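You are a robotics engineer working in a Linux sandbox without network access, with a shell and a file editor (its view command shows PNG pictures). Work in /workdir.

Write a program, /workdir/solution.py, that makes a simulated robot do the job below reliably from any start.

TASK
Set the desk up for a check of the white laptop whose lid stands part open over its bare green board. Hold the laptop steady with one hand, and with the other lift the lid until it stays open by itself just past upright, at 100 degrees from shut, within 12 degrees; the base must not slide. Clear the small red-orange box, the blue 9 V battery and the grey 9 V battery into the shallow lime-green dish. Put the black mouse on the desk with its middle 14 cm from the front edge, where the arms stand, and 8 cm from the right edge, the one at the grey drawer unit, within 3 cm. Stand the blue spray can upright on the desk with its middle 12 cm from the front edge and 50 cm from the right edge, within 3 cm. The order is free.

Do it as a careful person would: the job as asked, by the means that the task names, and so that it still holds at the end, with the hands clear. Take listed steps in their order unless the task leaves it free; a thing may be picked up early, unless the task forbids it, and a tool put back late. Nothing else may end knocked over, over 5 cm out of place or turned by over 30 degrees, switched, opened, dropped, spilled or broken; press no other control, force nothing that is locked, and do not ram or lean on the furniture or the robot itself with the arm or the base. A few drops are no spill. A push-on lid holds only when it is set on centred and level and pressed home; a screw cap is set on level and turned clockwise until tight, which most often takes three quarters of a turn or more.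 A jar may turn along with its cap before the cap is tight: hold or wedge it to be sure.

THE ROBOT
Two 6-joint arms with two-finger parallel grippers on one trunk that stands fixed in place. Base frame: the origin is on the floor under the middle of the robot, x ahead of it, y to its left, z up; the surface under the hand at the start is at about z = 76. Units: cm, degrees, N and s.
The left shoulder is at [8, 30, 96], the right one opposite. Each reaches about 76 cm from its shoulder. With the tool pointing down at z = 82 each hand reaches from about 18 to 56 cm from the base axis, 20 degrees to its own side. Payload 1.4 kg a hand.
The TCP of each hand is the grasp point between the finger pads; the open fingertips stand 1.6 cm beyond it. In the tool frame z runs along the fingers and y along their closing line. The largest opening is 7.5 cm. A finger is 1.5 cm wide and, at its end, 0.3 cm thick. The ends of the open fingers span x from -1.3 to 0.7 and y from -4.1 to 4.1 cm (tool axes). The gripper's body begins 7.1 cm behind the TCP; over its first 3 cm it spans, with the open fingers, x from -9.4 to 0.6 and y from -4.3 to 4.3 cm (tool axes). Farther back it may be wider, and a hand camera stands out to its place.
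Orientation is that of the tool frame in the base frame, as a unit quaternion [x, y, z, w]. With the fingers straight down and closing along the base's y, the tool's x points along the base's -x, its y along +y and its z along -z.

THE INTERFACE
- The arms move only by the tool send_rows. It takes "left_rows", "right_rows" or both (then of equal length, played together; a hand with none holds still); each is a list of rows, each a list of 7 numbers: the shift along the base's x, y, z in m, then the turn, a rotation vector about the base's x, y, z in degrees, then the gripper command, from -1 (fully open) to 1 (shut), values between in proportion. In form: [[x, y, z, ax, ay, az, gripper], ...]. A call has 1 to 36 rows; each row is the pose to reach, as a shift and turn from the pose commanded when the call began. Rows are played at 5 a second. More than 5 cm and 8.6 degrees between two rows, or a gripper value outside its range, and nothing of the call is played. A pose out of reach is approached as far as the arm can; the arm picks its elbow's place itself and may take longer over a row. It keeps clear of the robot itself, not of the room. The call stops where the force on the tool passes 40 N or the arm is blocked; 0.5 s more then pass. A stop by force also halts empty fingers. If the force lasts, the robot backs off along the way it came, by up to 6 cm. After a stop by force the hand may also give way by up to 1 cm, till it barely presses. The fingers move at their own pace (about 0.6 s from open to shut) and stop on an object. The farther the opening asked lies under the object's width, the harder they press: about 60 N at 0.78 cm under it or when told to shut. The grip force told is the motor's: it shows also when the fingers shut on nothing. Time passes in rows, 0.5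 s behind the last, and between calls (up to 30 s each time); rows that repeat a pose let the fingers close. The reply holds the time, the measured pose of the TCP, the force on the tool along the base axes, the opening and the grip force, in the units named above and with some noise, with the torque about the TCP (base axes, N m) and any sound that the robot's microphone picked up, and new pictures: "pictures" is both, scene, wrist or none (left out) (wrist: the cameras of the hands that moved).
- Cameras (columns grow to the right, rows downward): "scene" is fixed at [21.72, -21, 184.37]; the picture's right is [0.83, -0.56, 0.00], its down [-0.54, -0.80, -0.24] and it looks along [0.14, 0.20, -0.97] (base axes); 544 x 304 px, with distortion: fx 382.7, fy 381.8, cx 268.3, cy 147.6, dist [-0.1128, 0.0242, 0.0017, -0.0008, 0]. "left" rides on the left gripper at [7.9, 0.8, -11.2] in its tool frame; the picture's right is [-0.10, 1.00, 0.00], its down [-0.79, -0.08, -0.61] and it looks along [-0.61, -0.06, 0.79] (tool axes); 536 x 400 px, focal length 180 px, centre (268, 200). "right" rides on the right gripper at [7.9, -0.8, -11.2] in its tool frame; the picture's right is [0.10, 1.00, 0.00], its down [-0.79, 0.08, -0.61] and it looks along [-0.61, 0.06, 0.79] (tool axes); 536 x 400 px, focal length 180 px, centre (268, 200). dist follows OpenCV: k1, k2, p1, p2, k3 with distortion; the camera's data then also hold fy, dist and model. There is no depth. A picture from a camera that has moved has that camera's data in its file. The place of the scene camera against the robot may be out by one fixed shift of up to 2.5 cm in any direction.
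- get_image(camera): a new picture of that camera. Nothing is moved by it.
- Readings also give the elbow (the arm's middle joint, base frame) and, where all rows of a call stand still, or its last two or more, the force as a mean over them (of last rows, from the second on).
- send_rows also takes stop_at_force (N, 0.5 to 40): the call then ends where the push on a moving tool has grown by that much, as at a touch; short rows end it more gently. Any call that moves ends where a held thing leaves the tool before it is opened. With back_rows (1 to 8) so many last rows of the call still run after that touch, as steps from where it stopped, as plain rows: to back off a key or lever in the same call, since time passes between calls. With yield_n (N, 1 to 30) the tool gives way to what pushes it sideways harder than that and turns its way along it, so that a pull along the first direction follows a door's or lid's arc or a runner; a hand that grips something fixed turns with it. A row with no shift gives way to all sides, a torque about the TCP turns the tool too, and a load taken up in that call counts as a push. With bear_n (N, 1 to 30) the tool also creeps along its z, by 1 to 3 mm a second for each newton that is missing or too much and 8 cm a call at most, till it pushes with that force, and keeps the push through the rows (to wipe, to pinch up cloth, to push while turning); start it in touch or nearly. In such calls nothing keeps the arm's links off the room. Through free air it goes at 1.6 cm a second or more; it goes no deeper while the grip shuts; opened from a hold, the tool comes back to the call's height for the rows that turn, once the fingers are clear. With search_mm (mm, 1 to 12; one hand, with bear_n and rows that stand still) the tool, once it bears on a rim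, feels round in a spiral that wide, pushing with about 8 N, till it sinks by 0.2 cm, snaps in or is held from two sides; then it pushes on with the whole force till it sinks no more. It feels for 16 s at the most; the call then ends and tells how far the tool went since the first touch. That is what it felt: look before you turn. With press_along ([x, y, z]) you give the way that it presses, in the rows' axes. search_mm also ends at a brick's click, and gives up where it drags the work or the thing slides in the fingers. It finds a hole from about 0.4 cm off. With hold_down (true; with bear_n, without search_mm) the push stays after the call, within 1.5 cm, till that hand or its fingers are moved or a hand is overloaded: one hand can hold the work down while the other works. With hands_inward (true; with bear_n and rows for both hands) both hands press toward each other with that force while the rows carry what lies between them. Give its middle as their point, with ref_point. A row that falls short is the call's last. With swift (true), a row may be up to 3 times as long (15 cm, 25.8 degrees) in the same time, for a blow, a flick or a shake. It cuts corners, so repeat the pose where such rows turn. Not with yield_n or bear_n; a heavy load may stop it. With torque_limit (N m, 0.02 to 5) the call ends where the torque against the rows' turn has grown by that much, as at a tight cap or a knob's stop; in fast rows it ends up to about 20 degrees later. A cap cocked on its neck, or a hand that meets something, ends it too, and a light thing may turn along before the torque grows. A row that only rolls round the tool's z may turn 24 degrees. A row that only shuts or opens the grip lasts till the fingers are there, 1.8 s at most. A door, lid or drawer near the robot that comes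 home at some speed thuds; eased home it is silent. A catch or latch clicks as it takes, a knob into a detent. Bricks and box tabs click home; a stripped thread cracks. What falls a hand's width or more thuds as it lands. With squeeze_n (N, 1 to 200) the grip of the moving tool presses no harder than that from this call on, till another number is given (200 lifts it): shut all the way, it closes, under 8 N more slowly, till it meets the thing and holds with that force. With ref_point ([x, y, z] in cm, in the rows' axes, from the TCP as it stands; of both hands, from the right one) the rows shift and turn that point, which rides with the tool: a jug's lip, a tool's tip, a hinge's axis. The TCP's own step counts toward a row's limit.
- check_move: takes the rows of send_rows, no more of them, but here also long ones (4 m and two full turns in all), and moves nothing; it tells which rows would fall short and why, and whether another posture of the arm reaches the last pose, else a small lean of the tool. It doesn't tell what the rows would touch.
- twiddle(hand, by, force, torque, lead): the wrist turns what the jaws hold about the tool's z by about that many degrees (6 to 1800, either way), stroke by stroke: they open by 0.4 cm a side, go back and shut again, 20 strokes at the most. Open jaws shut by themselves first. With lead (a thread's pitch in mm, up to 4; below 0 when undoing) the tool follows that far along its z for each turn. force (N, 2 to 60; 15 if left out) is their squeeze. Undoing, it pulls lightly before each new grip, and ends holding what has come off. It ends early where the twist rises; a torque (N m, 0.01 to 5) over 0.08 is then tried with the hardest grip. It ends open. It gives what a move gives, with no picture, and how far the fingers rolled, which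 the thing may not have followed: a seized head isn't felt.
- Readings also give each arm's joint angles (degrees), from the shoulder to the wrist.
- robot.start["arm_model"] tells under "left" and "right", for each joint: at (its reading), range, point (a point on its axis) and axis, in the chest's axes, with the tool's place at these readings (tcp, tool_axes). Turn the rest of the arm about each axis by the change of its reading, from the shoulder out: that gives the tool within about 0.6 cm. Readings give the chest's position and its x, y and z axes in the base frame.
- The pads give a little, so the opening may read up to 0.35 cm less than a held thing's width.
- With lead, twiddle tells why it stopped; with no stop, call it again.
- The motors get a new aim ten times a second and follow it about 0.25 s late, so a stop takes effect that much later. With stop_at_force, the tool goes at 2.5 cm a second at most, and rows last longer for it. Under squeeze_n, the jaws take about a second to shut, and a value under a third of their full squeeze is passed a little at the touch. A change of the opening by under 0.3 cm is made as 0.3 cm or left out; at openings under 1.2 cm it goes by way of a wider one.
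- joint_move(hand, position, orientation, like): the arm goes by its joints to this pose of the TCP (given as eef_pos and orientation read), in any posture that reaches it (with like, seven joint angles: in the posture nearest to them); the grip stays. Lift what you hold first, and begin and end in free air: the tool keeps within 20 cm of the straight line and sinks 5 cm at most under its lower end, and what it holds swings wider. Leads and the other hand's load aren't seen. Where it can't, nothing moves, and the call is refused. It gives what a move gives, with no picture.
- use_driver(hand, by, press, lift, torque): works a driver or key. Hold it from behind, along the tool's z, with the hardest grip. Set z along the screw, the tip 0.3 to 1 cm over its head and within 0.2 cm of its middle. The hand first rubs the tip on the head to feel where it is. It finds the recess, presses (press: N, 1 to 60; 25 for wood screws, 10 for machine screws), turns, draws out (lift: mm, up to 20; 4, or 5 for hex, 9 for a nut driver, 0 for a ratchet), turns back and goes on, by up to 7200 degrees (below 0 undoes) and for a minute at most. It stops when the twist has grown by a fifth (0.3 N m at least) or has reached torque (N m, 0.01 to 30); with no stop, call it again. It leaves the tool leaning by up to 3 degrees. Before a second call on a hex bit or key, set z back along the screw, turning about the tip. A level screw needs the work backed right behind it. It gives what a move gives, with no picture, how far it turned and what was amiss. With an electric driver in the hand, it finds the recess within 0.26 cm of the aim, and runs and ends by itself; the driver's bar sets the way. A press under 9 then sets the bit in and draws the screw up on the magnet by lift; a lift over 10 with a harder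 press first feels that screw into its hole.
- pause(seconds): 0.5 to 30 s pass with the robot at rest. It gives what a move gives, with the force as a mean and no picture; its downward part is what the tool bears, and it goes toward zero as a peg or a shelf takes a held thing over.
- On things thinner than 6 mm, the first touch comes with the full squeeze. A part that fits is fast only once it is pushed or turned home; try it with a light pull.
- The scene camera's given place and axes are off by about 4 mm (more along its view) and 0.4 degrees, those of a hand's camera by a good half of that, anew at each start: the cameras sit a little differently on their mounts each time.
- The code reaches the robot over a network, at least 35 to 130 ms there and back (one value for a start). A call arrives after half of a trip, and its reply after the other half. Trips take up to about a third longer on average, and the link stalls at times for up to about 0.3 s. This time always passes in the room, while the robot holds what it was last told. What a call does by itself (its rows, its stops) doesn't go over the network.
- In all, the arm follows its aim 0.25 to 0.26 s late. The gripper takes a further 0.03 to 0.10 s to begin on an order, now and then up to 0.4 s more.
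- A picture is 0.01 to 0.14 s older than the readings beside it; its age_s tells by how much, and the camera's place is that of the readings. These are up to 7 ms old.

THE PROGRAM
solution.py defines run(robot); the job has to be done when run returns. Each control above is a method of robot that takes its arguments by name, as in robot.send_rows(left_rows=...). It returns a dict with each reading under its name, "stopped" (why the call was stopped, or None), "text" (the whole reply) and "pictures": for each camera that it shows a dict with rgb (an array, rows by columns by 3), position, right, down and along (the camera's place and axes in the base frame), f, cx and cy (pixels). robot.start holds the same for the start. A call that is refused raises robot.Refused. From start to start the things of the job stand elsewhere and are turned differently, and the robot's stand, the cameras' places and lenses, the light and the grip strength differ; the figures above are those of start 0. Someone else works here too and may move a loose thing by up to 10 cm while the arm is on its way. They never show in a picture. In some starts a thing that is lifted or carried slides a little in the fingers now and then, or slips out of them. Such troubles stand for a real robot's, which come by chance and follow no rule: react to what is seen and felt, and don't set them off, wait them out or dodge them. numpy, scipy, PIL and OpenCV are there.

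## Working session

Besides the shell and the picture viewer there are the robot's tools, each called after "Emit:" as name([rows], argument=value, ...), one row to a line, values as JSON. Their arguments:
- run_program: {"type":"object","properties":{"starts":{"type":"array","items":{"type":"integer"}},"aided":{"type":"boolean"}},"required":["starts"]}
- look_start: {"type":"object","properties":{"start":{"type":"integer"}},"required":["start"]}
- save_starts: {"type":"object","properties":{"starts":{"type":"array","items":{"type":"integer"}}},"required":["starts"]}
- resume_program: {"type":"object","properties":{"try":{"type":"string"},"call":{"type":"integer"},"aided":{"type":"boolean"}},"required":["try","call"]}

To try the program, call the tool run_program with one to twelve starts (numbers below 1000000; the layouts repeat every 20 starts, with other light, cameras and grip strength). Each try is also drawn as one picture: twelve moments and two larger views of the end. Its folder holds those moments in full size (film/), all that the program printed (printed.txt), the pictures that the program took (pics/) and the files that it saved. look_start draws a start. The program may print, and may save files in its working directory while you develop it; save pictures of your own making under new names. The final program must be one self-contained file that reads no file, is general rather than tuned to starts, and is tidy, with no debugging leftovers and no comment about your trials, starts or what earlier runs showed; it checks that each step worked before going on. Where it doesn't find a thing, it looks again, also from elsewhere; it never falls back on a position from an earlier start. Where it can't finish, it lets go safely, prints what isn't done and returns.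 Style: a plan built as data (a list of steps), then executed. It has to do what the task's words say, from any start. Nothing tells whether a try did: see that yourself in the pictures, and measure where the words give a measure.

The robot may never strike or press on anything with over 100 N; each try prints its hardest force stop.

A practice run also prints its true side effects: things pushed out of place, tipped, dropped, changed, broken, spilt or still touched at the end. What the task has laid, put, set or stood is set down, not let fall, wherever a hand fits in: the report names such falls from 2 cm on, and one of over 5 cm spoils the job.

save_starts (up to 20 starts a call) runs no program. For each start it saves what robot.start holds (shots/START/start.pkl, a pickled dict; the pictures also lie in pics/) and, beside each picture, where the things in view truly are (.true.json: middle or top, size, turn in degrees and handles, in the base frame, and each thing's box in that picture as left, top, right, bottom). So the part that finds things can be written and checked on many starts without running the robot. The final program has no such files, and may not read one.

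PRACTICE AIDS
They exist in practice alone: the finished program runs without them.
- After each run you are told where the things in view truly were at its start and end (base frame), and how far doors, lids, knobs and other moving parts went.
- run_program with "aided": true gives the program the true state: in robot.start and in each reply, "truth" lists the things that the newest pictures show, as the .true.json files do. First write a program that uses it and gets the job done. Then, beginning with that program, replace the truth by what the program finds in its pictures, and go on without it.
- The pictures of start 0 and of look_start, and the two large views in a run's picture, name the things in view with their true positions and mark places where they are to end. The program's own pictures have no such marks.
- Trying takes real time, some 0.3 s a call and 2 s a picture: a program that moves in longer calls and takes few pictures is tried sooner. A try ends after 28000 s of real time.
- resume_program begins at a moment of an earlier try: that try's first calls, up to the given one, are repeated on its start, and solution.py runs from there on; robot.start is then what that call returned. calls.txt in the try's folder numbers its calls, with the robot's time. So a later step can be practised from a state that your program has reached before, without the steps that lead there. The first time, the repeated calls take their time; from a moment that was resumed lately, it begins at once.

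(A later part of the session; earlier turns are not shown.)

```bash
cd /workdir && ls dev tmp && wc -l dev/*.py && cat dev/p1_geometry.py dev/p2_robot.py
```

```text
dev:
base0.py
p1_geometry.py
p2_robot.py
p3_things.py
p4a_view.py
p4b_find.py
p5_motion.py
spy.py
x_data.py
x_lid.py

tmp:
P0.pkl
a.png
all.pkl
b.png
ds.py
flt.py
m3.py
meas.py
meas2.py
mont.py
o1.py
o1.txt
o2.txt
reg.py
s.txt
stiff.py
surv.py
t1.py
t10.py
t2.py
t3.py
t4.py
t5.py
t6.py
t7.py
t8.py
t9.py
tab.py
truecam.py
util.py
zoom.py
   27 dev/base0.py
  118 dev/p1_geometry.py
  161 dev/p2_robot.py
  127 dev/p3_things.py
  159 dev/p4a_view.py
  187 dev/p4b_find.py
  145 dev/p5_motion.py
   11 dev/spy.py
   10 dev/x_data.py
   38 dev/x_lid.py
  983 total
"""Sets the desk up for a check of the laptop: clears three small things into the dish,
places the mouse and the spray can, and lifts the lid while the other hand holds the base.

Units are cm, degrees and N in the robot's base frame. A tool pose is
[x, y, z, yaw, pitch, roll]; with all angles zero the fingers point straight down.
"""
from copy import copy
from dataclasses import dataclass, replace
from itertools import product

import cv2
import numpy as np
from scipy.ndimage import map_coordinates
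from scipy.optimize import least_squares
from scipy.spatial import ConvexHull
from scipy.spatial.transform import Rotation

DESK_Z = 76.0
FULL_OPENING = 7.5
FINGERTIP = 1.6
FINGERS_DOWN = np.diag([-1.0, 1.0, -1.0])


class Trouble(Exception):
    """A step did not go as planned; the desk has to be looked at again."""


# ---------------------------------------------------------------- geometry

def turn(axes, *angles):
    """Rotation matrices about the moving axes named; the angles may be arrays."""
    result = np.eye(3)
    for axis, angle in zip(axes, angles):
        i, j, k = np.roll([0, 1, 2], -"XYZ".index(axis))
        step = np.zeros((*np.shape(angle), 3, 3))
        step[..., i, i] = 1
        step[..., j, j] = step[..., k, k] = np.cos(np.radians(angle))
        step[..., k, j] = np.sin(np.radians(angle))
        step[..., j, k] = -step[..., k, j]
        result = result @ step
    return result


def wrap(angle, period=360.0):
    return (angle + period / 2) % period - period / 2


def heading(angle):
    return np.array([np.cos(np.radians(angle)), np.sin(np.radians(angle)), 0.0])


def tool_axes(pose):
    pose = np.asarray(pose, float)
    return turn("ZYX", pose[..., 3], -pose[..., 4], pose[..., 5]) @ FINGERS_DOWN


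def tool_pose(position, axes):
    angles = Rotation.from_matrix(axes @ FINGERS_DOWN).as_euler("ZYX", degrees=True)
    return np.concatenate([np.broadcast_to(position, angles.shape), angles * [1, -1, 1]], -1)


def shifted(pose, shift):
    return np.asarray(pose, float) + np.r_[shift, 0, 0, 0]


@dataclass
class Solid:
    """A rectangle with rounded corners, drawn out along its own z."""
    centre: np.ndarray
    axes: np.ndarray
    size: tuple
    corner: float = 0.0

    def carried(self, position, axes):
        return Solid(position + axes @ self.centre, axes @ self.axes, self.size, self.corner)

    def distance(self, points):
        local = np.abs((points - self.centre) @ self.axes)
        u = local[..., 0] - self.size[0] / 2 + self.corner
        v = local[..., 1] - self.size[1] / 2 + self.corner
        side = np.hypot(np.maximum(u, 0), np.maximum(v, 0)) + np.minimum(np.maximum(u, v), 0)
        side, end = side - self.corner, local[..., 2] - self.size[2] / 2
        outside = np.hypot(np.maximum(side, 0), np.maximum(end, 0))
        return outside + np.minimum(np.maximum(side, end), 0)

    def vertices(self):
        half = np.array(self.size) / 2 - [self.corner, self.corner, 0]
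        angles = np.radians(np.arange(11.25, 360, 22.5) if self.corner else np.arange(45, 360, 90))
        ring = np.c_[np.cos(angles), np.sin(angles)]
        ring = np.sign(ring) * half[:2] + ring * self.corner
        points = np.vstack([np.c_[ring, np.full(len(ring), z)] for z in (-half[2], half[2])])
        return self.centre + points @ self.axes.T

    def balls(self, radius):
        """Rows of (x, y, z, radius) that fill the solid."""
        radius = min(radius, min(self.size) / 2)
        spans = [np.linspace(radius - s / 2, s / 2 - radius, int(np.ceil(s / radius / 1.5 - 0.34)))
                 for s in self.size]
        points = self.centre + np.array(list(product(*spans))) @ self.axes.T
        points = points[self.distance(points) < -0.6 * radius]
        return np.c_[points, np.minimum(radius, -self.distance(points)) + 0.1 * radius]


def block(xs, ys, zs, corner=0.0):
    spans = np.array([xs, ys, zs], float)
    return Solid(spans.mean(1), np.eye(3), tuple(np.ptp(spans, axis=1)), corner)


def cylinder(radius, zs):
    return block((-radius, radius), (-radius, radius), zs, radius)


def gaps(balls, solids):
    """For each set of balls (..., n, 4), the smallest distance to any of the solids."""
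    least = np.full(balls.shape[:-2], np.inf)
    for solid in solids:
        least = np.minimum(least, (solid.distance(balls[..., :3]) - balls[..., 3]).min(-1))
    return least


# ---------------------------------------------------------------- the robot's shape and joints

# The trunk's plate that carries the arms, and the mast on it.
TRUNK = [block((-14, 16.2), (-39, 39), (79, 86.3)), block((-14, 0), (-8, 8), (86, 160))]

# N m per radian, from the base to the wrist.
JOINT_STIFFNESS = np.array([80.0, 80.0, 80.0, 10.0, 10.0, 10.0])

# Along a finger: tool z, how far it spreads to the tool's -x there, and its thickness.
FINGER_PROFILE = [(1.4, -1.1, 0.4), (0.8, -1.3, 0.5), (0.1, -1.6, 0.65), (-0.7, -2.2, 0.9),
                  (-1.6, -3.0, 1.2), (-2.6, -4.0, 1.5), (-3.8, -5.6, 1.9), (-5.0, -8.0, 2.2),
                  (-6.1, -9.4, 2.3)]
FINGER = np.array([(x, thick / 2, z, thick / 2) for z, back, thick in FINGER_PROFILE
                   for x in np.linspace(back + thick / 2, 0.7 - thick / 2,
                                        int((0.7 - back) / thick / 0.8) + 1)])
PALM = np.array([(x, y, -7.6, 1.5) for x in np.linspace(-8, -0.8, 5) for y in np.linspace(-3, 3, 5)]
                + [(-4.4, 0, z, 3.6) for z in (-11, -14)] + [(-9, 0, -10.5, 2.2)]
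                + [(x, 0, -12, 1.3) for x in (0, 2, 4)] + [(7.9, 0, -11.6, 2.4)])


def hand_balls(opening):
    """The gripper as balls in the tool frame."""
    finger = FINGER + [0, opening / 2, 0, 0]
    return np.vstack([finger, finger * [1, -1, 1, 1], PALM])


def placed_balls(balls, positions, axes):
    centres = positions[:, None] + balls[:, :3] @ axes.transpose(0, 2, 1)
    return np.concatenate([centres, np.broadcast_to(balls[:, 3:], (*centres.shape[:2], 1))], -1)


class Linkage:
    """Closed-form inverse kinematics of one arm, with the lengths of the robot's own model."""

    def __init__(self, model, chest):
        points = np.array(model["point"]) + chest
        base, shoulder, elbow, wrist = points[[0, 1, 3, 4]]
        axes = np.array(model["tool_axes"]).T
        knuckle = points[6] + axes[:, 2] * ((points[5] - points[6]) @ axes[:, 2])
        self.base = np.r_[base[:2], shoulder[2]]
        self.offset = np.linalg.norm(shoulder - self.base)
        self.upper = np.linalg.norm(elbow - shoulder)
        self.fore = np.linalg.norm(wrist - elbow)
        self.neck = np.linalg.norm(knuckle - wrist)
        self.knuckle = (knuckle - model["tcp"] - chest) @ axes
        bend = np.degrees(np.arccos((elbow - shoulder) @ (wrist - elbow) / self.upper / self.fore))
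        self.crank = model["at"][3] - bend
        lean, elbow, tip, _, spin = (model["range"][i] for i in (1, 3, 4, 5, 6))
        self.limits = np.array([(-100, 100), lean, (self.crank + 15, elbow[1]), tip, (-70, 70), spin])

    def azimuth(self, positions, axes):
        reach = positions + axes @ self.knuckle - self.base
        return np.degrees(np.arctan2(reach[..., 1], reach[..., 0]))

    @staticmethod
    def wrist_angles(azimuth, axes):
        local = turn("Z", -azimuth) @ axes @ FINGERS_DOWN
        return Rotation.from_matrix(local).as_euler("YXZ", degrees=True)

    def joints(self, positions, axes):
        """Azimuth, lean of the upper arm, bend of the elbow, and the three wrist angles."""
        azimuth = self.azimuth(positions, axes)
        tip, swing, spin = self.wrist_angles(azimuth, axes).T
        knuckle = ((positions + axes @ self.knuckle - self.base)[:, None] @ turn("Z", azimuth))[:, 0]
        ahead = knuckle[:, 0] + self.neck * np.sin(np.radians(tip)) - self.offset
        above = knuckle[:, 2] + self.neck * np.cos(np.radians(tip))
        cosine = (ahead**2 + above**2 - self.upper**2 - self.fore**2) / (2 * self.upper * self.fore)
        bend = np.arccos(np.clip(cosine, -1, 1))
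        lean = np.degrees(np.arctan2(ahead, above) - np.arctan2(
            self.fore * np.sin(bend), self.upper + self.fore * np.cos(bend)))
        elbow = np.degrees(bend) + self.crank
        return np.c_[azimuth, lean, elbow, 180 + tip - lean - elbow, swing, spin]

    def slack(self, joints):
        """The degrees left to the nearest joint limit or singular posture."""
        return np.minimum(joints - self.limits[:, 0], self.limits[:, 1] - joints).min(1)

    def skeleton(self, joints):
        """Shoulder, elbow, wrist and knuckle."""
        plane = turn("Z", joints[:, 0])
        leans = np.cumsum(joints[:, 1:4], 1) - [0, self.crank, 0]
        points = [self.base + self.offset * plane[:, :, 0]]
        for length, lean in zip((self.upper, self.fore, self.neck), leans.T):
            points.append(points[-1] + length * (plane @ turn("Y", lean))[:, :, 2])
        return points

    def tool(self, joints):
        axes = turn("ZYXZ", joints[:, 0], joints[:, 1:4].sum(1) - 180, *joints[:, 4:].T) @ FINGERS_DOWN
        return self.skeleton(joints)[3] - axes @ self.knuckle, axes

    def balls(self, joints):
        shoulder, elbow, wrist, knuckle = self.skeleton(joints)
        centres = [a + (b - a) * t for a, b in ((shoulder, elbow), (elbow, wrist))
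                   for t in (0.2, 0.4, 0.6, 0.8, 1)] + [knuckle]
        return np.concatenate([np.stack(centres, 1), np.full((len(joints), 11, 1), 4.8)], -1)

    def wind_up(self, joints, point, force):
        """How far each joint's aim has to lead it for a point of the tool to push with a force."""
        positions, axes = self.tool(joints + np.vstack([np.zeros(6), np.degrees(1e-4) * np.eye(6)]))
        points = (positions + axes @ point) / 100
        return np.degrees((points[1:] - points[0]) / 1e-4 @ force / JOINT_STIFFNESS)


class Arm:
    """One arm: what is read of it, how far that is from the truth, and what it holds."""

    def __init__(self, side, reading):
        self.side = side
        self.linkage = Linkage(reading["arm_model"][side], np.array(reading["chest position"]))
        self.shift_error = np.zeros(3)
        self.wrist_error = np.zeros(3)
        self.jaws = FULL_OPENING
        self.load = np.zeros((0, 4))
        self.read(reading)

    def read(self, reading):
        self.read_position = np.array(reading[self.side + "_eef_pos"], float)
        self.read_axes = Rotation.from_quat(reading[self.side + "_orientation"]).as_matrix()
        self.opening = reading[self.side + "_grip_width"]
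        self.force = np.array(reading[self.side + "_wrist_force"], float)

    def _offset(self, azimuth, positions, axes, sign):
        angles = self.linkage.wrist_angles(azimuth, axes) + sign * self.wrist_error
        plane = turn("Z", azimuth)
        return (positions + sign * plane @ self.shift_error,
                plane @ turn("YXZ", *angles.T) @ FINGERS_DOWN)

    def frame(self):
        """Where the tool truly is: its position and axes."""
        azimuth = self.linkage.azimuth(self.read_position, self.read_axes)
        return self._offset(azimuth, self.read_position, self.read_axes, 1)

    def joints(self, poses=None):
        """The joints as they stand now, or as they would stand at these poses."""
        if poses is None:
            return self.linkage.joints(self.read_position[None], self.read_axes[None])
        return self.linkage.joints(*self.as_read(poses))

    def pose(self):
        return tool_pose(*self.frame())

    def as_read(self, poses):
        """The readings at which the tool truly stands at these poses."""
        true = read = poses[:, :3], tool_axes(poses)
        for _ in range(2):
            read = self._offset(self.linkage.azimuth(*read), *true, -1)
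        return read

    def calibrate(self, position, axes):
        """Learns the readings' error from a measurement of where the tool truly is."""
        azimuth = self.linkage.azimuth(self.read_position, self.read_axes)
        self.shift_error = turn("Z", -azimuth) @ (position - self.read_position)
        self.wrist_error = wrap(self.linkage.wrist_angles(azimuth, axes)
                                - self.linkage.wrist_angles(azimuth, self.read_axes))

    def balls(self):
        position, axes = self.frame()
        hand = placed_balls(hand_balls(self.opening), position[None], axes[None])[0]
        return np.vstack([hand, self.linkage.balls(self.joints())[0]])
```

```bash
cd /workdir && cat dev/p3_things.py dev/p4a_view.py
```

```text
# ---------------------------------------------------------------- the things on the desk

BOX, BLUE_CELL, GREY_CELL = "red-orange box", "blue battery", "grey battery"
MOUSE, CAN, DISH, LAPTOP = "mouse", "spray can", "dish", "laptop"

DISH_SIZE, DISH_WALL, DISH_FLOOR = (15.0, 11.0, 1.8), 0.8, 0.2
BASE_DEPTH, BASE_WIDTH, BASE_HEIGHT = 18.6, 27.9, 1.8
HINGE, LID_LENGTH, LID_THICKNESS = np.array([9.4, 0.0, 2.2]), 18.1, 0.5
STRAW = block((0.7, 10.3), (-0.15, 0.15), (11.85, 12.15))


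def dish_parts():
    a, b, height = DISH_SIZE[0] / 2, DISH_SIZE[1] / 2, DISH_SIZE[2]
    return ([block((s * a, s * (a - DISH_WALL)), (-b, b), (0, height)) for s in (-1, 1)]
            + [block((-a, a), (s * b, s * (b - DISH_WALL)), (0, height)) for s in (-1, 1)])


# Each thing stands on the origin of its own frame; the first solid is its body.
SHAPES = {
    BOX: [block((-1.2, 1.2), (-1.5, 1.5), (0, 2.4))],
    BLUE_CELL: [block((-1.3, 1.3), (-0.9, 0.9), (0, 4.8))],
    GREY_CELL: [block((-1.3, 1.3), (-0.9, 0.9), (0, 4.8))],
    MOUSE: [block((-2.3, 2.3), (-3.5, 3.5), (0, 3.0), 2.2)],
    CAN: [cylinder(2.3, (0, 9.0)), cylinder(1.8, (9.0, 10.6)), cylinder(1.0, (10.6, 12.7)), STRAW],
    DISH: dish_parts(),
    LAPTOP: [block((-BASE_DEPTH / 2, BASE_DEPTH / 2), (-BASE_WIDTH / 2, BASE_WIDTH / 2),
                   (0, BASE_HEIGHT))],
}

# The ways in which a thing can come to rest, the usual one first.
RESTS = {name: [np.eye(3)] for name in SHAPES}
RESTS[BOX] = [np.eye(3), turn("X", 90)]
RESTS[CAN] = [np.eye(3), turn("Y", 90)]
RESTS[BLUE_CELL] = RESTS[GREY_CELL] = [np.eye(3), turn("X", 90), turn("Y", 90)]

# The points whose hull a camera sees of each thing.
HULLS = {name: np.vstack([part.vertices() for part in parts if part is not STRAW])
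         for name, parts in SHAPES.items()}
HULLS[MOUSE] = np.array([turn("ZY", around, -up)[:, 0] * [2.15, 3.4, 2.2] + [0, 0, 0.8]
                         for around in range(0, 360, 20) for up in range(-20, 81, 20)])
HULLS[LAPTOP] = np.vstack([block((-8.7, 8.7), (-13.3, 13.3), (0, 1), 1.0).vertices(),
                           block((-9.3, 9.3), (-13.95, 13.95), (1, 1.8), 1.4).vertices()])


def lid_solid(angle):
    """The lid in the laptop's frame, whose x runs from the front to the hinge."""
    lid = block((-LID_LENGTH, 0), (-BASE_WIDTH / 2, BASE_WIDTH / 2), (0, LID_THICKNESS))
    return lid.carried(HINGE, turn("Y", angle))


@dataclass
class Thing:
    name: str
    position: np.ndarray
    axes: np.ndarray
    lid: float = 0.0

    def at(self, points):
        return self.position + np.asarray(points, float) @ self.axes.T

    def solids(self):
        parts = SHAPES[self.name] + ([lid_solid(self.lid)] if self.name == LAPTOP else [])
        return [part.carried(self.position, self.axes) for part in parts]

    def hulls(self):
        lid = [self.solids()[1].vertices()] if self.name == LAPTOP else []
        return [self.at(HULLS[self.name])] + lid

    def balls(self):
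        return np.vstack([solid.balls(0.9) for solid in self.solids()])

    def carried(self, position, axes):
        return replace(self, position=position + axes @ self.position, axes=axes @ self.axes)

    def seen_from(self, position, axes):
        return self.carried(-axes.T @ position, axes.T)

    @property
    def middle(self):
        return self.position if self.name == DISH else self.at(SHAPES[self.name][0].centre)

    @property
    def yaw(self):
        return np.degrees(np.arctan2(self.axes[1, 0], self.axes[0, 0]))

    @property
    def upright(self):
        return self.axes[2, 2] > 0.9

    def heights(self):
        heights = self.solids()[0].vertices()[:, 2]
        return heights.min(), heights.max()


def resting(name, x, y, axes, floor=DESK_Z):
    """The thing turned as given, with its middle over (x, y) and its body on the floor."""
    thing = Thing(name, np.zeros(3), axes)
    return thing.carried(np.array([x, y, floor]) - [*thing.middle[:2], thing.heights()[0]], np.eye(3))


@dataclass
class Desk:
    """The front right corner of the desk top, and how the desk is turned."""
    corner: np.ndarray
    yaw: float

    def point(self, from_front, from_right):
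        return self.corner + turn("Z", self.yaw) @ [from_front, from_right, 0]

    def measure(self, points):
        """How far points lie from the front edge and from the right edge."""
        return ((points - self.corner) @ turn("Z", self.yaw))[..., :2]

    def top(self):
        return block((0, 75), (0, 140), (0, 0)).carried(self.corner, turn("Z", self.yaw))

    def furniture(self):
        """What stands round the free front strip of the desk, with room to spare."""
        zones = [block((31, 90), (-60, -0.5), (-40, 19)),    # drawer unit
                 block((42, 90), (-60, -10), (19, 32)),      # bin on it
                 block((34.5, 70), (34, 84), (0, 2.6)),      # work mat and what lies on it
                 block((30, 70), (80, 130), (0, 4)),         # tray of screws
                 block((48, 90), (84, 130), (0, 25)),        # parts cabinet
                 block((54, 90), (5, 40), (0, 12))]          # devices behind the laptop
        return [zone.carried(self.corner, turn("Z", self.yaw)) for zone in zones]


# ---------------------------------------------------------------- pictures

MAP_STEP, PATCH = 0.25, 12
DESK_MAP = np.stack(np.meshgrid(np.arange(10, 72, MAP_STEP), np.arange(-44, 64, MAP_STEP), [DESK_Z],
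                                indexing="ij"), -1)[:, :, 0]
BALL = np.array([v for v in product((-1, 0, 1), repeat=3) if any(v)], float)
BALL /= np.linalg.norm(BALL, axis=1, keepdims=True)
COMPASS = np.array([heading(angle)[:2] for angle in range(0, 360, 15)]).T
ROW_PHASES = (np.arange(24) + 0.5) * np.pi / 24
WORK_STRIP = block((18, 55), (-32, 45), (DESK_Z, DESK_Z))


def ramp(values, zero, one):
    return np.clip((values - zero) / (one - zero), 0, 1)


class View:
    """One picture with its camera."""

    def __init__(self, picture):
        self.position = np.array(picture["position"], float)
        axes = np.array([picture[key] for key in ("right", "down", "along")]).T
        self.axes = Rotation.from_matrix(axes).as_matrix()
        self.focal = np.array([picture["f"], picture.get("fy", picture["f"])])
        self.centre = np.array([picture["cx"], picture["cy"]])
        self.distortion = picture.get("dist", np.zeros(5))
        rgb = picture["rgb"].astype(np.float32)
        self.light = np.log(rgb.mean(-1) + 8)
        red, green, blue = np.moveaxis(np.log(cv2.GaussianBlur(rgb, (0, 0), 0.7) + 8), -1, 0)
        self.warmth, self.greenness = red - blue, green - (red + blue) / 2
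        self.wood = (self.warmth > 0.22) & (red > green) & (red - green < 0.65)
        self.hidden = np.zeros(self.light.shape, bool)

    def project(self, points):
        local = (points - self.position) @ self.axes
        flat = np.clip(local[..., :2] / np.maximum(local[..., 2:], 0.01), -40, 40)
        k1, k2, p1, p2, k3 = self.distortion
        x, y = np.moveaxis(flat, -1, 0)
        r = np.minimum(x * x + y * y, 2)
        bent = np.stack([2 * p1 * x * y + p2 * (r + 2 * x * x), 2 * p2 * x * y + p1 * (r + 2 * y * y)], -1)
        return (flat * (1 + r * (k1 + r * (k2 + r * k3)))[..., None] + bent) * self.focal + self.centre

    def sample(self, image, points):
        """The image's values at points in the room; zero outside the picture."""
        pixels = np.moveaxis(self.project(points)[..., ::-1], -1, 0)
        return map_coordinates(image.astype(np.float32), pixels, order=1)

    def outline(self, hulls, grow=0):
        """The pixels that show any of these convex sets of points."""
        mask = np.zeros(self.light.shape, np.uint8)
        for points in hulls:
            depth = (points - self.position) @ self.axes[:, 2] - 0.5
            near, far = depth <= 0, depth > 0
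            share = (depth[far, None] / (depth[far, None] - depth[near]))[..., None]
            cuts = points[far, None] + share * (points[near] - points[far, None])
            if far.any():
                pixels = self.project(np.vstack([points[far], cuts.reshape(-1, 3)]))
                cv2.fillConvexPoly(mask, cv2.convexHull(np.int32(pixels * 4)), 1, shift=2)
        return cv2.dilate(mask, np.ones((2 * grow + 1,) * 2)) > 0

    def hide(self, balls, solids):
        """Marks what these balls and solids cover as not to be judged."""
        balls = balls[np.linalg.norm(balls[:, :3] - self.position, axis=1) > balls[:, 3] + 2.5]
        hulls = [ball[:3] + 1.15 * ball[3] * BALL for ball in balls]
        self.hidden |= self.outline(hulls + [solid.vertices() for solid in solids], 3)

    def moved(self, change, pivot):
        """The same picture from a camera that is shifted, and turned about the pivot."""
        view, rotation = copy(self), Rotation.from_rotvec(change[3:], degrees=True).as_matrix()
        view.position = pivot + change[:3] + rotation @ (self.position - pivot)
        view.axes = rotation @ self.axes
        return view

    def grain(self, blur):
        """The wood grain of the desk top as seen from straight above, and where it shows."""
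        shown = self.sample(cv2.erode(np.uint8(self.wood & ~self.hidden), np.ones((3, 3))), DESK_MAP) > 0.5
        weight = np.float32(shown)
        light = self.sample(cv2.GaussianBlur(self.light, (0, 0), blur), DESK_MAP) * weight
        fine, coarse = (cv2.GaussianBlur(light, (0, 0), s) / (cv2.GaussianBlur(weight, (0, 0), s) + 1e-3)
                        for s in (1, 5))
        return (fine - coarse) * weight, shown

    def judge_colours(self):
        """How much each pixel looks like each colour, measured against the wood of the desk."""
        wood = self.wood & ~self.hidden
        on_strip = wood & self.outline([WORK_STRIP.vertices()])
        wood = next(mask for mask in (on_strip, wood, np.ones_like(wood)) if mask.sum() > 300)
        light, green = (part - np.median(part[wood]) for part in (self.light, self.greenness))
        warm = self.warmth / max(np.median(self.warmth[wood]), 0.3)
        cool, blue = ramp(warm, 0.78, 0.34), ramp(warm, -0.05, -0.6)
        self.colours = {
            "cool": cool, "blue": blue, "grey": cool * (1 - blue),
            "violet": blue * ramp(green, -0.15, -0.3),
            "black": cool * (1 - blue) * ramp(light, -0.15, -0.5),
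            "white": cool * ramp(light, -0.3, 0.3),
            "board": cool * ramp(green, 0.05, 0.2),
            "lime": (1 - cool) * ramp(green, 0.15, 0.4),
            "red": ramp(warm, 1.1, 1.7) * ramp(green, -0.08, -0.28),
            "top": (1 - cool) * ramp(light, -0.9, -0.55)}

    def cover(self, row_sums, hulls):
        """Sums of some images over the outline of each convex set of points (n, m, 3)."""
        pixels = self.project(hulls)
        a = np.take_along_axis(pixels, (pixels @ COMPASS).argmax(1)[..., None], 1)
        edges = (np.roll(a, -1, 1) - a)[:, None]
        top, bottom = np.clip([a[..., 1].min(1), a[..., 1].max(1)], 0, len(row_sums) - 1)[..., None]
        rows = top + (bottom - top) * (1 - np.cos(ROW_PHASES)) / 2
        share = (rows[..., None] - a[:, None, :, 1]) / (edges[..., 1] + 1e-9)
        crossed, columns = (share >= 0) & (share <= 1), a[:, None, :, 0] + share * edges[..., 0]
        left, right = (cv2.remap(row_sums, np.float32(np.clip(side + 0.5, 0, row_sums.shape[1] - 1)),
                                 np.float32(rows), cv2.INTER_LINEAR)
                       for side in (np.where(crossed, columns, 1e6).min(-1),
                                    np.where(crossed, columns, -1e6).max(-1)))
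        heights = (bottom - top) * np.sin(ROW_PHASES) * ROW_PHASES[0]
        return ((right - left) * heights[..., None]).sum(1).T


def grain_matches(view, reference, reach):
    """Pairs of desk points: where the view places a patch of grain, and where the reference does."""
    grain, shown = view.grain(0.7)
    wide, pairs = PATCH + reach, []
    for i, j in product(*(range(wide, size - wide, 10) for size in grain.shape)):
        patch = np.s_[i - PATCH:i + PATCH + 1, j - PATCH:j + PATCH + 1]
        if shown[patch].mean() < 0.8 or np.linalg.norm(DESK_MAP[i, j] - view.position) > 55:
            continue
        fit = cv2.matchTemplate(reference[i - wide:i + wide + 1, j - wide:j + wide + 1], grain[patch],
                                cv2.TM_CCOEFF_NORMED)
        a, b = np.unravel_index(fit.argmax(), fit.shape)
        if fit[a, b] > 0.45 and 0 < min(a, b) and max(a, b) < 2 * reach:
            between = [(p - r) / (2 * (p + r - 2 * q) - 1e-9)
                       for p, q, r in (fit[a - 1:a + 2, b], fit[a, b - 1:b + 2])]
            shift = np.r_[a - reach + between[0], b - reach + between[1], 0] * MAP_STEP
            pairs.append((DESK_MAP[i, j], DESK_MAP[i, j] + shift))
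    return np.array(pairs).reshape(-1, 2, 3)


def align(view, reference, pivot, doubt):
    """The shift and turn that lay a hand's view on the scene camera's grain; None if unsure."""
    change = np.zeros(6)
    for reach, scales in ((22, (1.0, 0.3)), (7, (0.2,)), (3, (0.15,))):
        current = view.moved(change, pivot)
        pairs = grain_matches(current, reference, reach)
        if len(pairs) < 8:
            return None
        rays = (pairs[:, 0] - current.position) @ current.axes

        def misses(trial):
            camera = view.moved(trial, pivot)
            ways = rays @ camera.axes.T
            hits = camera.position + ways * (DESK_Z - camera.position[2]) / ways[:, 2:]
            return np.r_[(hits - pairs[:, 1])[:, :2].ravel(), 0.15 * trial / doubt]

        for scale in scales:
            change = least_squares(misses, change, loss="cauchy", f_scale=scale).x
    agree = np.linalg.norm(misses(change)[:-6].reshape(-1, 2), axis=1) < 0.3
    align.info = (agree.sum(), len(agree))
    return change if agree.sum() >= 12 and agree.mean() > 0.6 else None
```

```bash
cd /workdir && cat dev/p4b_find.py dev/p5_motion.py
```

```text
# ---------------------------------------------------------------- finding things in pictures

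# For each thing: the colour of all of it, the colour that tells it from others, and the least
# share of its outline that the telling colour fills.
COLOURS = {LAPTOP: ("cool", "board", 0.03), DISH: ("lime", "lime", 0.5), CAN: ("cool", "violet", 0.08),
           MOUSE: ("cool", "black", 0.4), BOX: ("red", "red", 0.45),
           BLUE_CELL: ("cool", "blue", 0.12), GREY_CELL: ("cool", "grey", 0.45)}
VIVID = ("red", "lime", "blue", "violet")
CONVINCING = 0.35
NEIGHBOURS = np.array(list(product((0, -1, 1), repeat=3)))


def find_desk(views):
    """The desk's front and right edges are where its wood ends."""
    points = DESK_MAP[DESK_MAP[..., 0] < 48]
    points = points + np.random.default_rng(0).uniform(-0.5, 0.5, points.shape) * [MAP_STEP, MAP_STEP, 0]
    wood = 0
    for view in views:
        # Only a camera in front of the trunk sees past it, down to the desk's edge.
        past_trunk = (points[:, 0] < 18.5) & (view.position[0] > 19)
        weight = np.where(past_trunk, 1, view.sample(~view.hidden, points))
        wood = wood + weight * view.sample(2 * view.colours["top"] - 1, points)
    step, best = np.repeat([1, -1], 10), (0, None)
    for yaw in np.arange(-10, 10.1, 0.5):
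        places = points @ turn("Z", yaw)[:, :2] / MAP_STEP
        corner, strength = [], 0
        for axis, (low, high) in enumerate(((12.5, 40), (-41, -12))):
            bins = np.arange(low / MAP_STEP - 10, high / MAP_STEP + 10)
            edges = np.convolve(np.histogram(places[:, axis], bins, weights=wood)[0], step, "valid")
            corner.append(low + edges.argmax() * MAP_STEP)
            strength += edges.max()
        if strength > best[0]:
            best = strength, Desk(turn("Z", yaw) @ [*corner, DESK_Z], yaw)
    return best[1]


class Finder:
    """Fits the outline of one thing to several views at once."""

    def __init__(self, name, views, desk, others):
        self.name, self.views, self.desk, self.others = name, views, desk, others
        body, mark, self.least_mark = COLOURS[name]
        self.marks, self.row_sums = [], []
        self.log = []
        for view in views:
            covered = view.hidden | view.outline(
                [hull for other in others if other.name != DISH for hull in other.hulls()], 1)
            plain = view.plain & ~covered
            marked = view.colours[mark] * (~covered if mark in VIVID else plain)
            layers = np.dstack([np.where(plain, view.colours[body], marked), np.where(plain, 1, marked),
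                                marked, np.ones_like(marked)])
            self.marks.append(marked)
            self.row_sums.append(np.float32(np.pad(layers.cumsum(1), ((0, 0), (1, 0), (0, 0)))))

    def put(self, place, axes):
        held = any(in_dish(np.r_[place[:2], DESK_Z], dish) for dish in self.others if dish.name == DISH)
        return resting(self.name, *place[:2], axes, DESK_Z + DISH_FLOOR * held)

    def sums(self, thing, margin, changes=np.zeros((1, 3))):
        """For each view: how much of the thing's grown outline is its colour, is judged, is marked
        and is in the picture, with the thing moved by each (x, y, yaw)."""
        hull = HULLS[self.name]
        middle = (hull.min(0) + hull.max(0)) / 2
        hull = middle + (hull - middle) * np.maximum(1 + 2 * margin / np.ptp(hull, axis=0), 0)
        if self.name == LAPTOP:
            hull[:, 0] = np.minimum(hull[:, 0], 2.0)  # Only the front of the base shows clearly.
        hulls = ((thing.at(hull) - thing.middle) @ turn("Z", changes[:, 2]).transpose(0, 2, 1)
                 + (thing.middle + changes * [1, 1, 0])[:, None])
        weights = [np.linalg.norm(thing.middle - view.position) / view.focal[0] for view in self.views]
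        return np.array([weight * view.cover(sums, hulls)
                         for weight, view, sums in zip(weights, self.views, self.row_sums)])

    def scores(self, thing, changes):
        """High where the thing's colour reaches its outline and stops there."""
        whole, wider = (self.sums(thing, margin, changes).sum(0) for margin in (0.0, 0.8))
        scores = 2 * whole[0] - whole[1] - (wider - whole)[0]
        if self.name == LAPTOP:
            core = self.sums(thing, -2.5, changes).sum(0)
            scores -= 0.8 * (2 * core[0] - core[1])
        return scores

    def rate(self, thing):
        """The share of the thing seen in the best view, and how well the views bear it out."""
        whole, wider = (self.sums(thing, margin)[..., 0] for margin in (0.0, 1.0))
        seen = (whole[:, 1] / (whole[:, 3] + 0.5)).max()
        body, judged, marked, _ = whole.sum(0) + 1e-3
        ring = (wider - whole).sum(0) + 1e-3
        apart = (ring[1] - ring[0]) / (ring[1] + 0.3 * (ring[3] - ring[1]))
        self.info = (seen, body / judged, apart, marked / judged)
        return seen, (ramp(body / judged, 0.3, 0.92) * ramp(apart, 0, 0.6)
                      * ramp(marked / judged, 0.5 * self.least_mark, 1.5 * self.least_mark))

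    def refine(self, thing, spread, yaws):
        """The best score and place of the thing near where it is, resting as it does."""
        offsets = np.linspace(-spread, spread, 5)
        changes = np.array(list(product(offsets, offsets, yaws)))
        best = changes[self.scores(thing, changes).argmax()]
        step = np.array([spread / 3, spread / 3, 10.0 * (len(yaws) > 1)])
        for _ in range(30):
            scores = self.scores(thing, best + NEIGHBOURS * step)
            best = best + NEIGHBOURS[scores.argmax()] * step
            step = step * (0.5 if scores.argmax() == 0 else 1)
            if step[0] < 0.03:
                break
        return scores.max(), self.put(thing.middle[:2] + best[:2], turn("Z", best[2]) @ thing.axes)

    def fit_near(self, place, spread):
        """The best fit near a place, in any way that the thing can rest."""
        fits = []
        for k, rest in enumerate(RESTS[self.name]):
            yaws = np.arange(-90, 90, 22.5)
            if self.name == LAPTOP:
                yaws = np.arange(-40, 41, 10)
            elif self.name == CAN:
                yaws = np.arange(0, 360, 22.5) if k else [0]
            score, thing = self.refine(self.put(place, rest), spread, yaws)
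            fits.append((score - 0.15 * abs(score) * (k > 0), thing))
        return max(fits, key=lambda fit: fit[0])[1]

    def search(self, last_seen=None):
        """The most convincing fit on the free part of the desk, or None."""
        size = np.ptp(HULLS[self.name], axis=0)
        points = DESK_MAP[::2, ::2]
        heat = sum(view.sample(marked, points + [0, 0, size[2] * share])
                   for view, marked in zip(self.views, self.marks) for share in (0.25, 0.6))
        heat = cv2.GaussianBlur(heat, (0, 0), min(size[0] / 2, 6))
        from_front, from_right = np.moveaxis(self.desk.measure(points), -1, 0)
        heat *= (from_front > 0) & (from_front < 44) & (from_right > 0) & (from_right < 80)
        best, best_rating = None, CONVINCING
        for _ in range(4):
            place = points[np.unravel_index(heat.argmax(), heat.shape)]
            heat[np.linalg.norm(points - place, axis=-1) < 2 + size[1] / 2] = 0
            thing = self.fit_near(place, 0.6 + size[0] / 4)
            seen, rating = self.rate(thing)
            rating *= ramp(seen, 0.1, 0.6)
            if last_seen is not None and np.linalg.norm(thing.middle - last_seen) > 14:
                rating *= 0.7
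            self.log.append((thing.middle, rating, np.array(self.info)))
            if rating > best_rating:
                best, best_rating = thing, rating
            if rating > 0.85:
                break
        return best


def in_dish(point, dish, margin=0.0):
    local = (point - dish.position) @ dish.axes
    return bool(np.all(np.abs(local[..., :2]) < np.array(DISH_SIZE[:2]) / 2 - margin))


def with_straw(can, views):
    """The can turned about its axis so that its straw lies along the thin red line seen."""
    spins = np.arange(0, 360, 3.0)
    line = np.linspace([2.5, 0, STRAW.centre[2]], [9.8, 0, STRAW.centre[2]], 16)
    points = can.at(line @ turn("Z", spins).transpose(0, 2, 1))
    scores = np.where(points[:, -1, 2] < DESK_Z, -1.0, 0.0)
    for view in views:
        ridge = cv2.morphologyEx(-view.greenness, cv2.MORPH_TOPHAT, np.ones((7, 7)))
        ridge = ramp(ridge, 0.02, 0.15) * ~view.hidden
        scores += np.max([view.sample(ridge, points + 0.3 * shift).mean(1)
                          for shift in np.vstack([np.zeros(3), np.eye(3), -np.eye(3)])], 0) ** 2
    with_straw.info = np.sort(scores)[[-1, -12]]
    return replace(can, axes=can.axes @ turn("Z", spins[scores.argmax()]))


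def lid_angle(laptop, views):
    """The angle at which the lid's white rim lies over white pixels that end at its edge."""
    angles = np.arange(20, 131, 1.0)
    half = BASE_WIDTH / 2

    def rim(inset):
        end, side = inset - LID_LENGTH, half - inset
        points = np.vstack([np.linspace([end, -12, 0], [end, 12, 0], 24)]
                           + [np.linspace([-7, y, 0], [-16.5, y, 0], 10) for y in (-side, side)])
        return laptop.at(HINGE + (points + [0, 0, LID_THICKNESS / 2]) @ turn("Y", angles).transpose(0, 2, 1))

    scores = 0
    for view in views:
        white = view.colours["white"] * ~view.hidden
        other = (1 - view.colours["white"]) * ~view.hidden
        beside = np.maximum(view.sample(other, rim(-1.0)), view.sample(other, rim(3.0)))
        scores = scores + (view.sample(white, rim(0.7)) * beside).mean(1)
    scores = np.convolve(scores, [1, 2, 3, 2, 1], "same") / 9
    lid_angle.info = scores.max(), scores[np.abs(angles - angles[scores.argmax()]) > 10].max()
    return angles[scores.argmax()]


# ---------------------------------------------------------------- finding room for the arms

MIN_SLACK = 4.0


def trace(waypoints, step, turn_step=7.0):
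    """Poses along straight lines through the waypoints, without the first one."""
    poses = []
    for a, b in zip(waypoints, waypoints[1:]):
        count = int(np.ceil(max(np.linalg.norm((b - a)[:3]) / step,
                                np.abs((b - a)[3:]).sum() / turn_step, 1)))
        poses.append(a + (b - a) * np.arange(1, count + 1)[:, None] / count)
    return np.vstack(poses)


def unwound(arm, poses):
    """The same poses, with the yaw counted the way that the wrist can turn."""
    poses = np.array(poses, float)
    azimuth = arm.linkage.azimuth(poses[..., :3], tool_axes(poses))
    poses[..., 3] = azimuth + wrap(poses[..., 3] - azimuth)
    return poses


class Room:
    """Tells how freely an arm moves among the given solids and beside the other arm."""

    def __init__(self, arm, other, solids):
        self.arm = arm
        self.solids = solids
        self.other = other.balls()[2 * len(FINGER)::2]
        foot = cylinder(5.5, (-10, 5)).carried(arm.linkage.base, np.eye(3))
        self.robot = TRUNK + [foot]

    def slack(self, poses):
        return self.arm.linkage.slack(self.arm.joints(poses))

    def gaps(self, poses, balls):
        """The smallest distance to anything but the desk top, for each pose."""
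        hand = placed_balls(balls, poses[:, :3], tool_axes(poses))
        links = self.arm.linkage.balls(self.arm.joints(poses))
        coarse = np.concatenate([hand[:, ::4], links], 1)
        apart = (np.linalg.norm(coarse[:, :, None, :3] - self.other[:, :3], axis=-1)
                 - coarse[:, :, None, 3] - self.other[:, 3]).min((1, 2))
        bulk = hand[:, 2 * len(FINGER):2 * len(FINGER) + len(PALM)]
        return np.minimum.reduce([gaps(hand, self.solids + self.robot), gaps(links, self.solids),
                                  apart - 2, (bulk[..., 2] - bulk[..., 3]).min(1) - DESK_Z])

    def route(self, goal, balls, wanted, climb_cost=1.0):
        """The cheapest waypoints to the goal that keep the wanted distance from everything."""
        start, goal = unwound(self.arm, [self.arm.pose(), goal])
        ends = np.array([start, goal])
        end_gaps, least_slack = self.gaps(ends, balls), min(MIN_SLACK, *self.slack(ends)) - 1.5
        random = np.random.default_rng(0)
        options = [[start, goal]]
        for height in max(start[2], goal[2]) + np.array([0, 2, 4, 6, 9, 12, 15]):
            up, down = (np.r_[pose[:2], height, pose[3:]] for pose in ends)
            options.append([start, up, down, goal])
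            for _ in range(45):
                mix = random.uniform(0.1, 0.9, 2).repeat(3)
                via = up + (down - up) * mix + random.normal(0, [8, 8, 0, 25, 6, 0])
                via[4] += random.uniform(0, 1.5) * max(0, height - 88)
                options += [[start, via, goal], [start, up, via, down, goal]]

        def cost(option):
            steps = np.diff(option, axis=0)
            return (np.linalg.norm(steps[:, :3], axis=1).sum() + np.abs(steps[:, 3:]).sum() / 15
                    + climb_cost * max(pose[2] for pose in option))

        best, best_margin = None, -np.inf
        for option in sorted(options, key=cost):
            poses = trace(option, 1.5)
            if self.slack(poses).min() < least_slack:
                continue
            from_ends = np.linalg.norm((poses[:, None] - ends) * [1, 1, 1, 0.1, 0.1, 0.1], axis=-1)
            needed = np.minimum(wanted, (end_gaps - 0.15 + 0.25 * from_ends).min(1))
            margin = (self.gaps(poses, balls) - needed).min()
            if margin >= 0:
                return option[1:]
            if margin > best_margin:
                best, best_margin = option, margin
        if best_margin > -0.5 * wanted:
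            return best[1:]
        raise Trouble(f"no free way for the {self.arm.side} hand")


# ---------------------------------------------------------------- driving the arms

class Drive:
    """Sends true tool poses to the robot as rows, and keeps the arms' readings."""

    def __init__(self, robot):
        self.robot = robot
        self.arms = {side: Arm(side, robot.start) for side in ("left", "right")}

    def other(self, arm):
        return self.arms["right" if arm.side == "left" else "left"]

    def send(self, arm, shifts, turns, **options):
        grip = float(np.clip(1 - 2 * arm.jaws / FULL_OPENING, -1, 1))
        rows = [[*map(float, shift / 100), *map(float, spin), grip]
                for shift, spin in zip(shifts, turns)]
        try:
            reply = self.robot.send_rows(**{arm.side + "_rows": rows}, **options)
        except self.robot.Refused as refusal:
            raise Trouble(f"a move was refused: {refusal}") from refusal
        for each in self.arms.values():
            each.read(reply)
        return reply["stopped"]

    def follow(self, arm, waypoints, step=3.0, **options):
        """Moves through the waypoints; returns why it stopped short, or None."""
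        poses = trace(unwound(arm, [arm.pose(), *waypoints]), step)
        poses = np.vstack([poses, poses[-1]])
        for part in np.array_split(poses, np.ceil(len(poses) / 36)):
            positions, axes = arm.as_read(part)
            turns = Rotation.from_matrix(axes @ arm.read_axes.T).as_rotvec(degrees=True)
            stopped = self.send(arm, positions - arm.read_position, turns, **options)
            if stopped:
                return stopped
        return None

    def move(self, arm, waypoints, step=3.0, within=None):
        """Moves through free air, and makes up for the soft joints where it has to be exact."""
        for _ in range(4):
            stopped = self.follow(arm, waypoints, step)
            if stopped:
                raise Trouble(stopped)
            waypoints = waypoints[-1:]
            miss = np.linalg.norm(arm.pose()[:3] - waypoints[0][:3])
            if miss < (within or 1.5):
                return
        if miss > 1.5:
            raise Trouble(f"the {arm.side} hand stays {miss:.1f} cm short of its aim")

    def set_jaws(self, arm, opening, rows=4, **options):
        arm.jaws = opening
        return self.send(arm, np.zeros((rows, 3)), np.zeros((rows, 3)), **options)

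    def lean(self, arm, joints, leads):
        """Aims the joints so far beyond where they stand, row by row from the first lead on."""
        positions, axes = arm.linkage.tool(joints + np.array(leads))
        turns = Rotation.from_matrix(axes[1:] @ axes[0].T).as_rotvec(degrees=True)
        return self.send(arm, positions[1:] - positions[0], turns)
```

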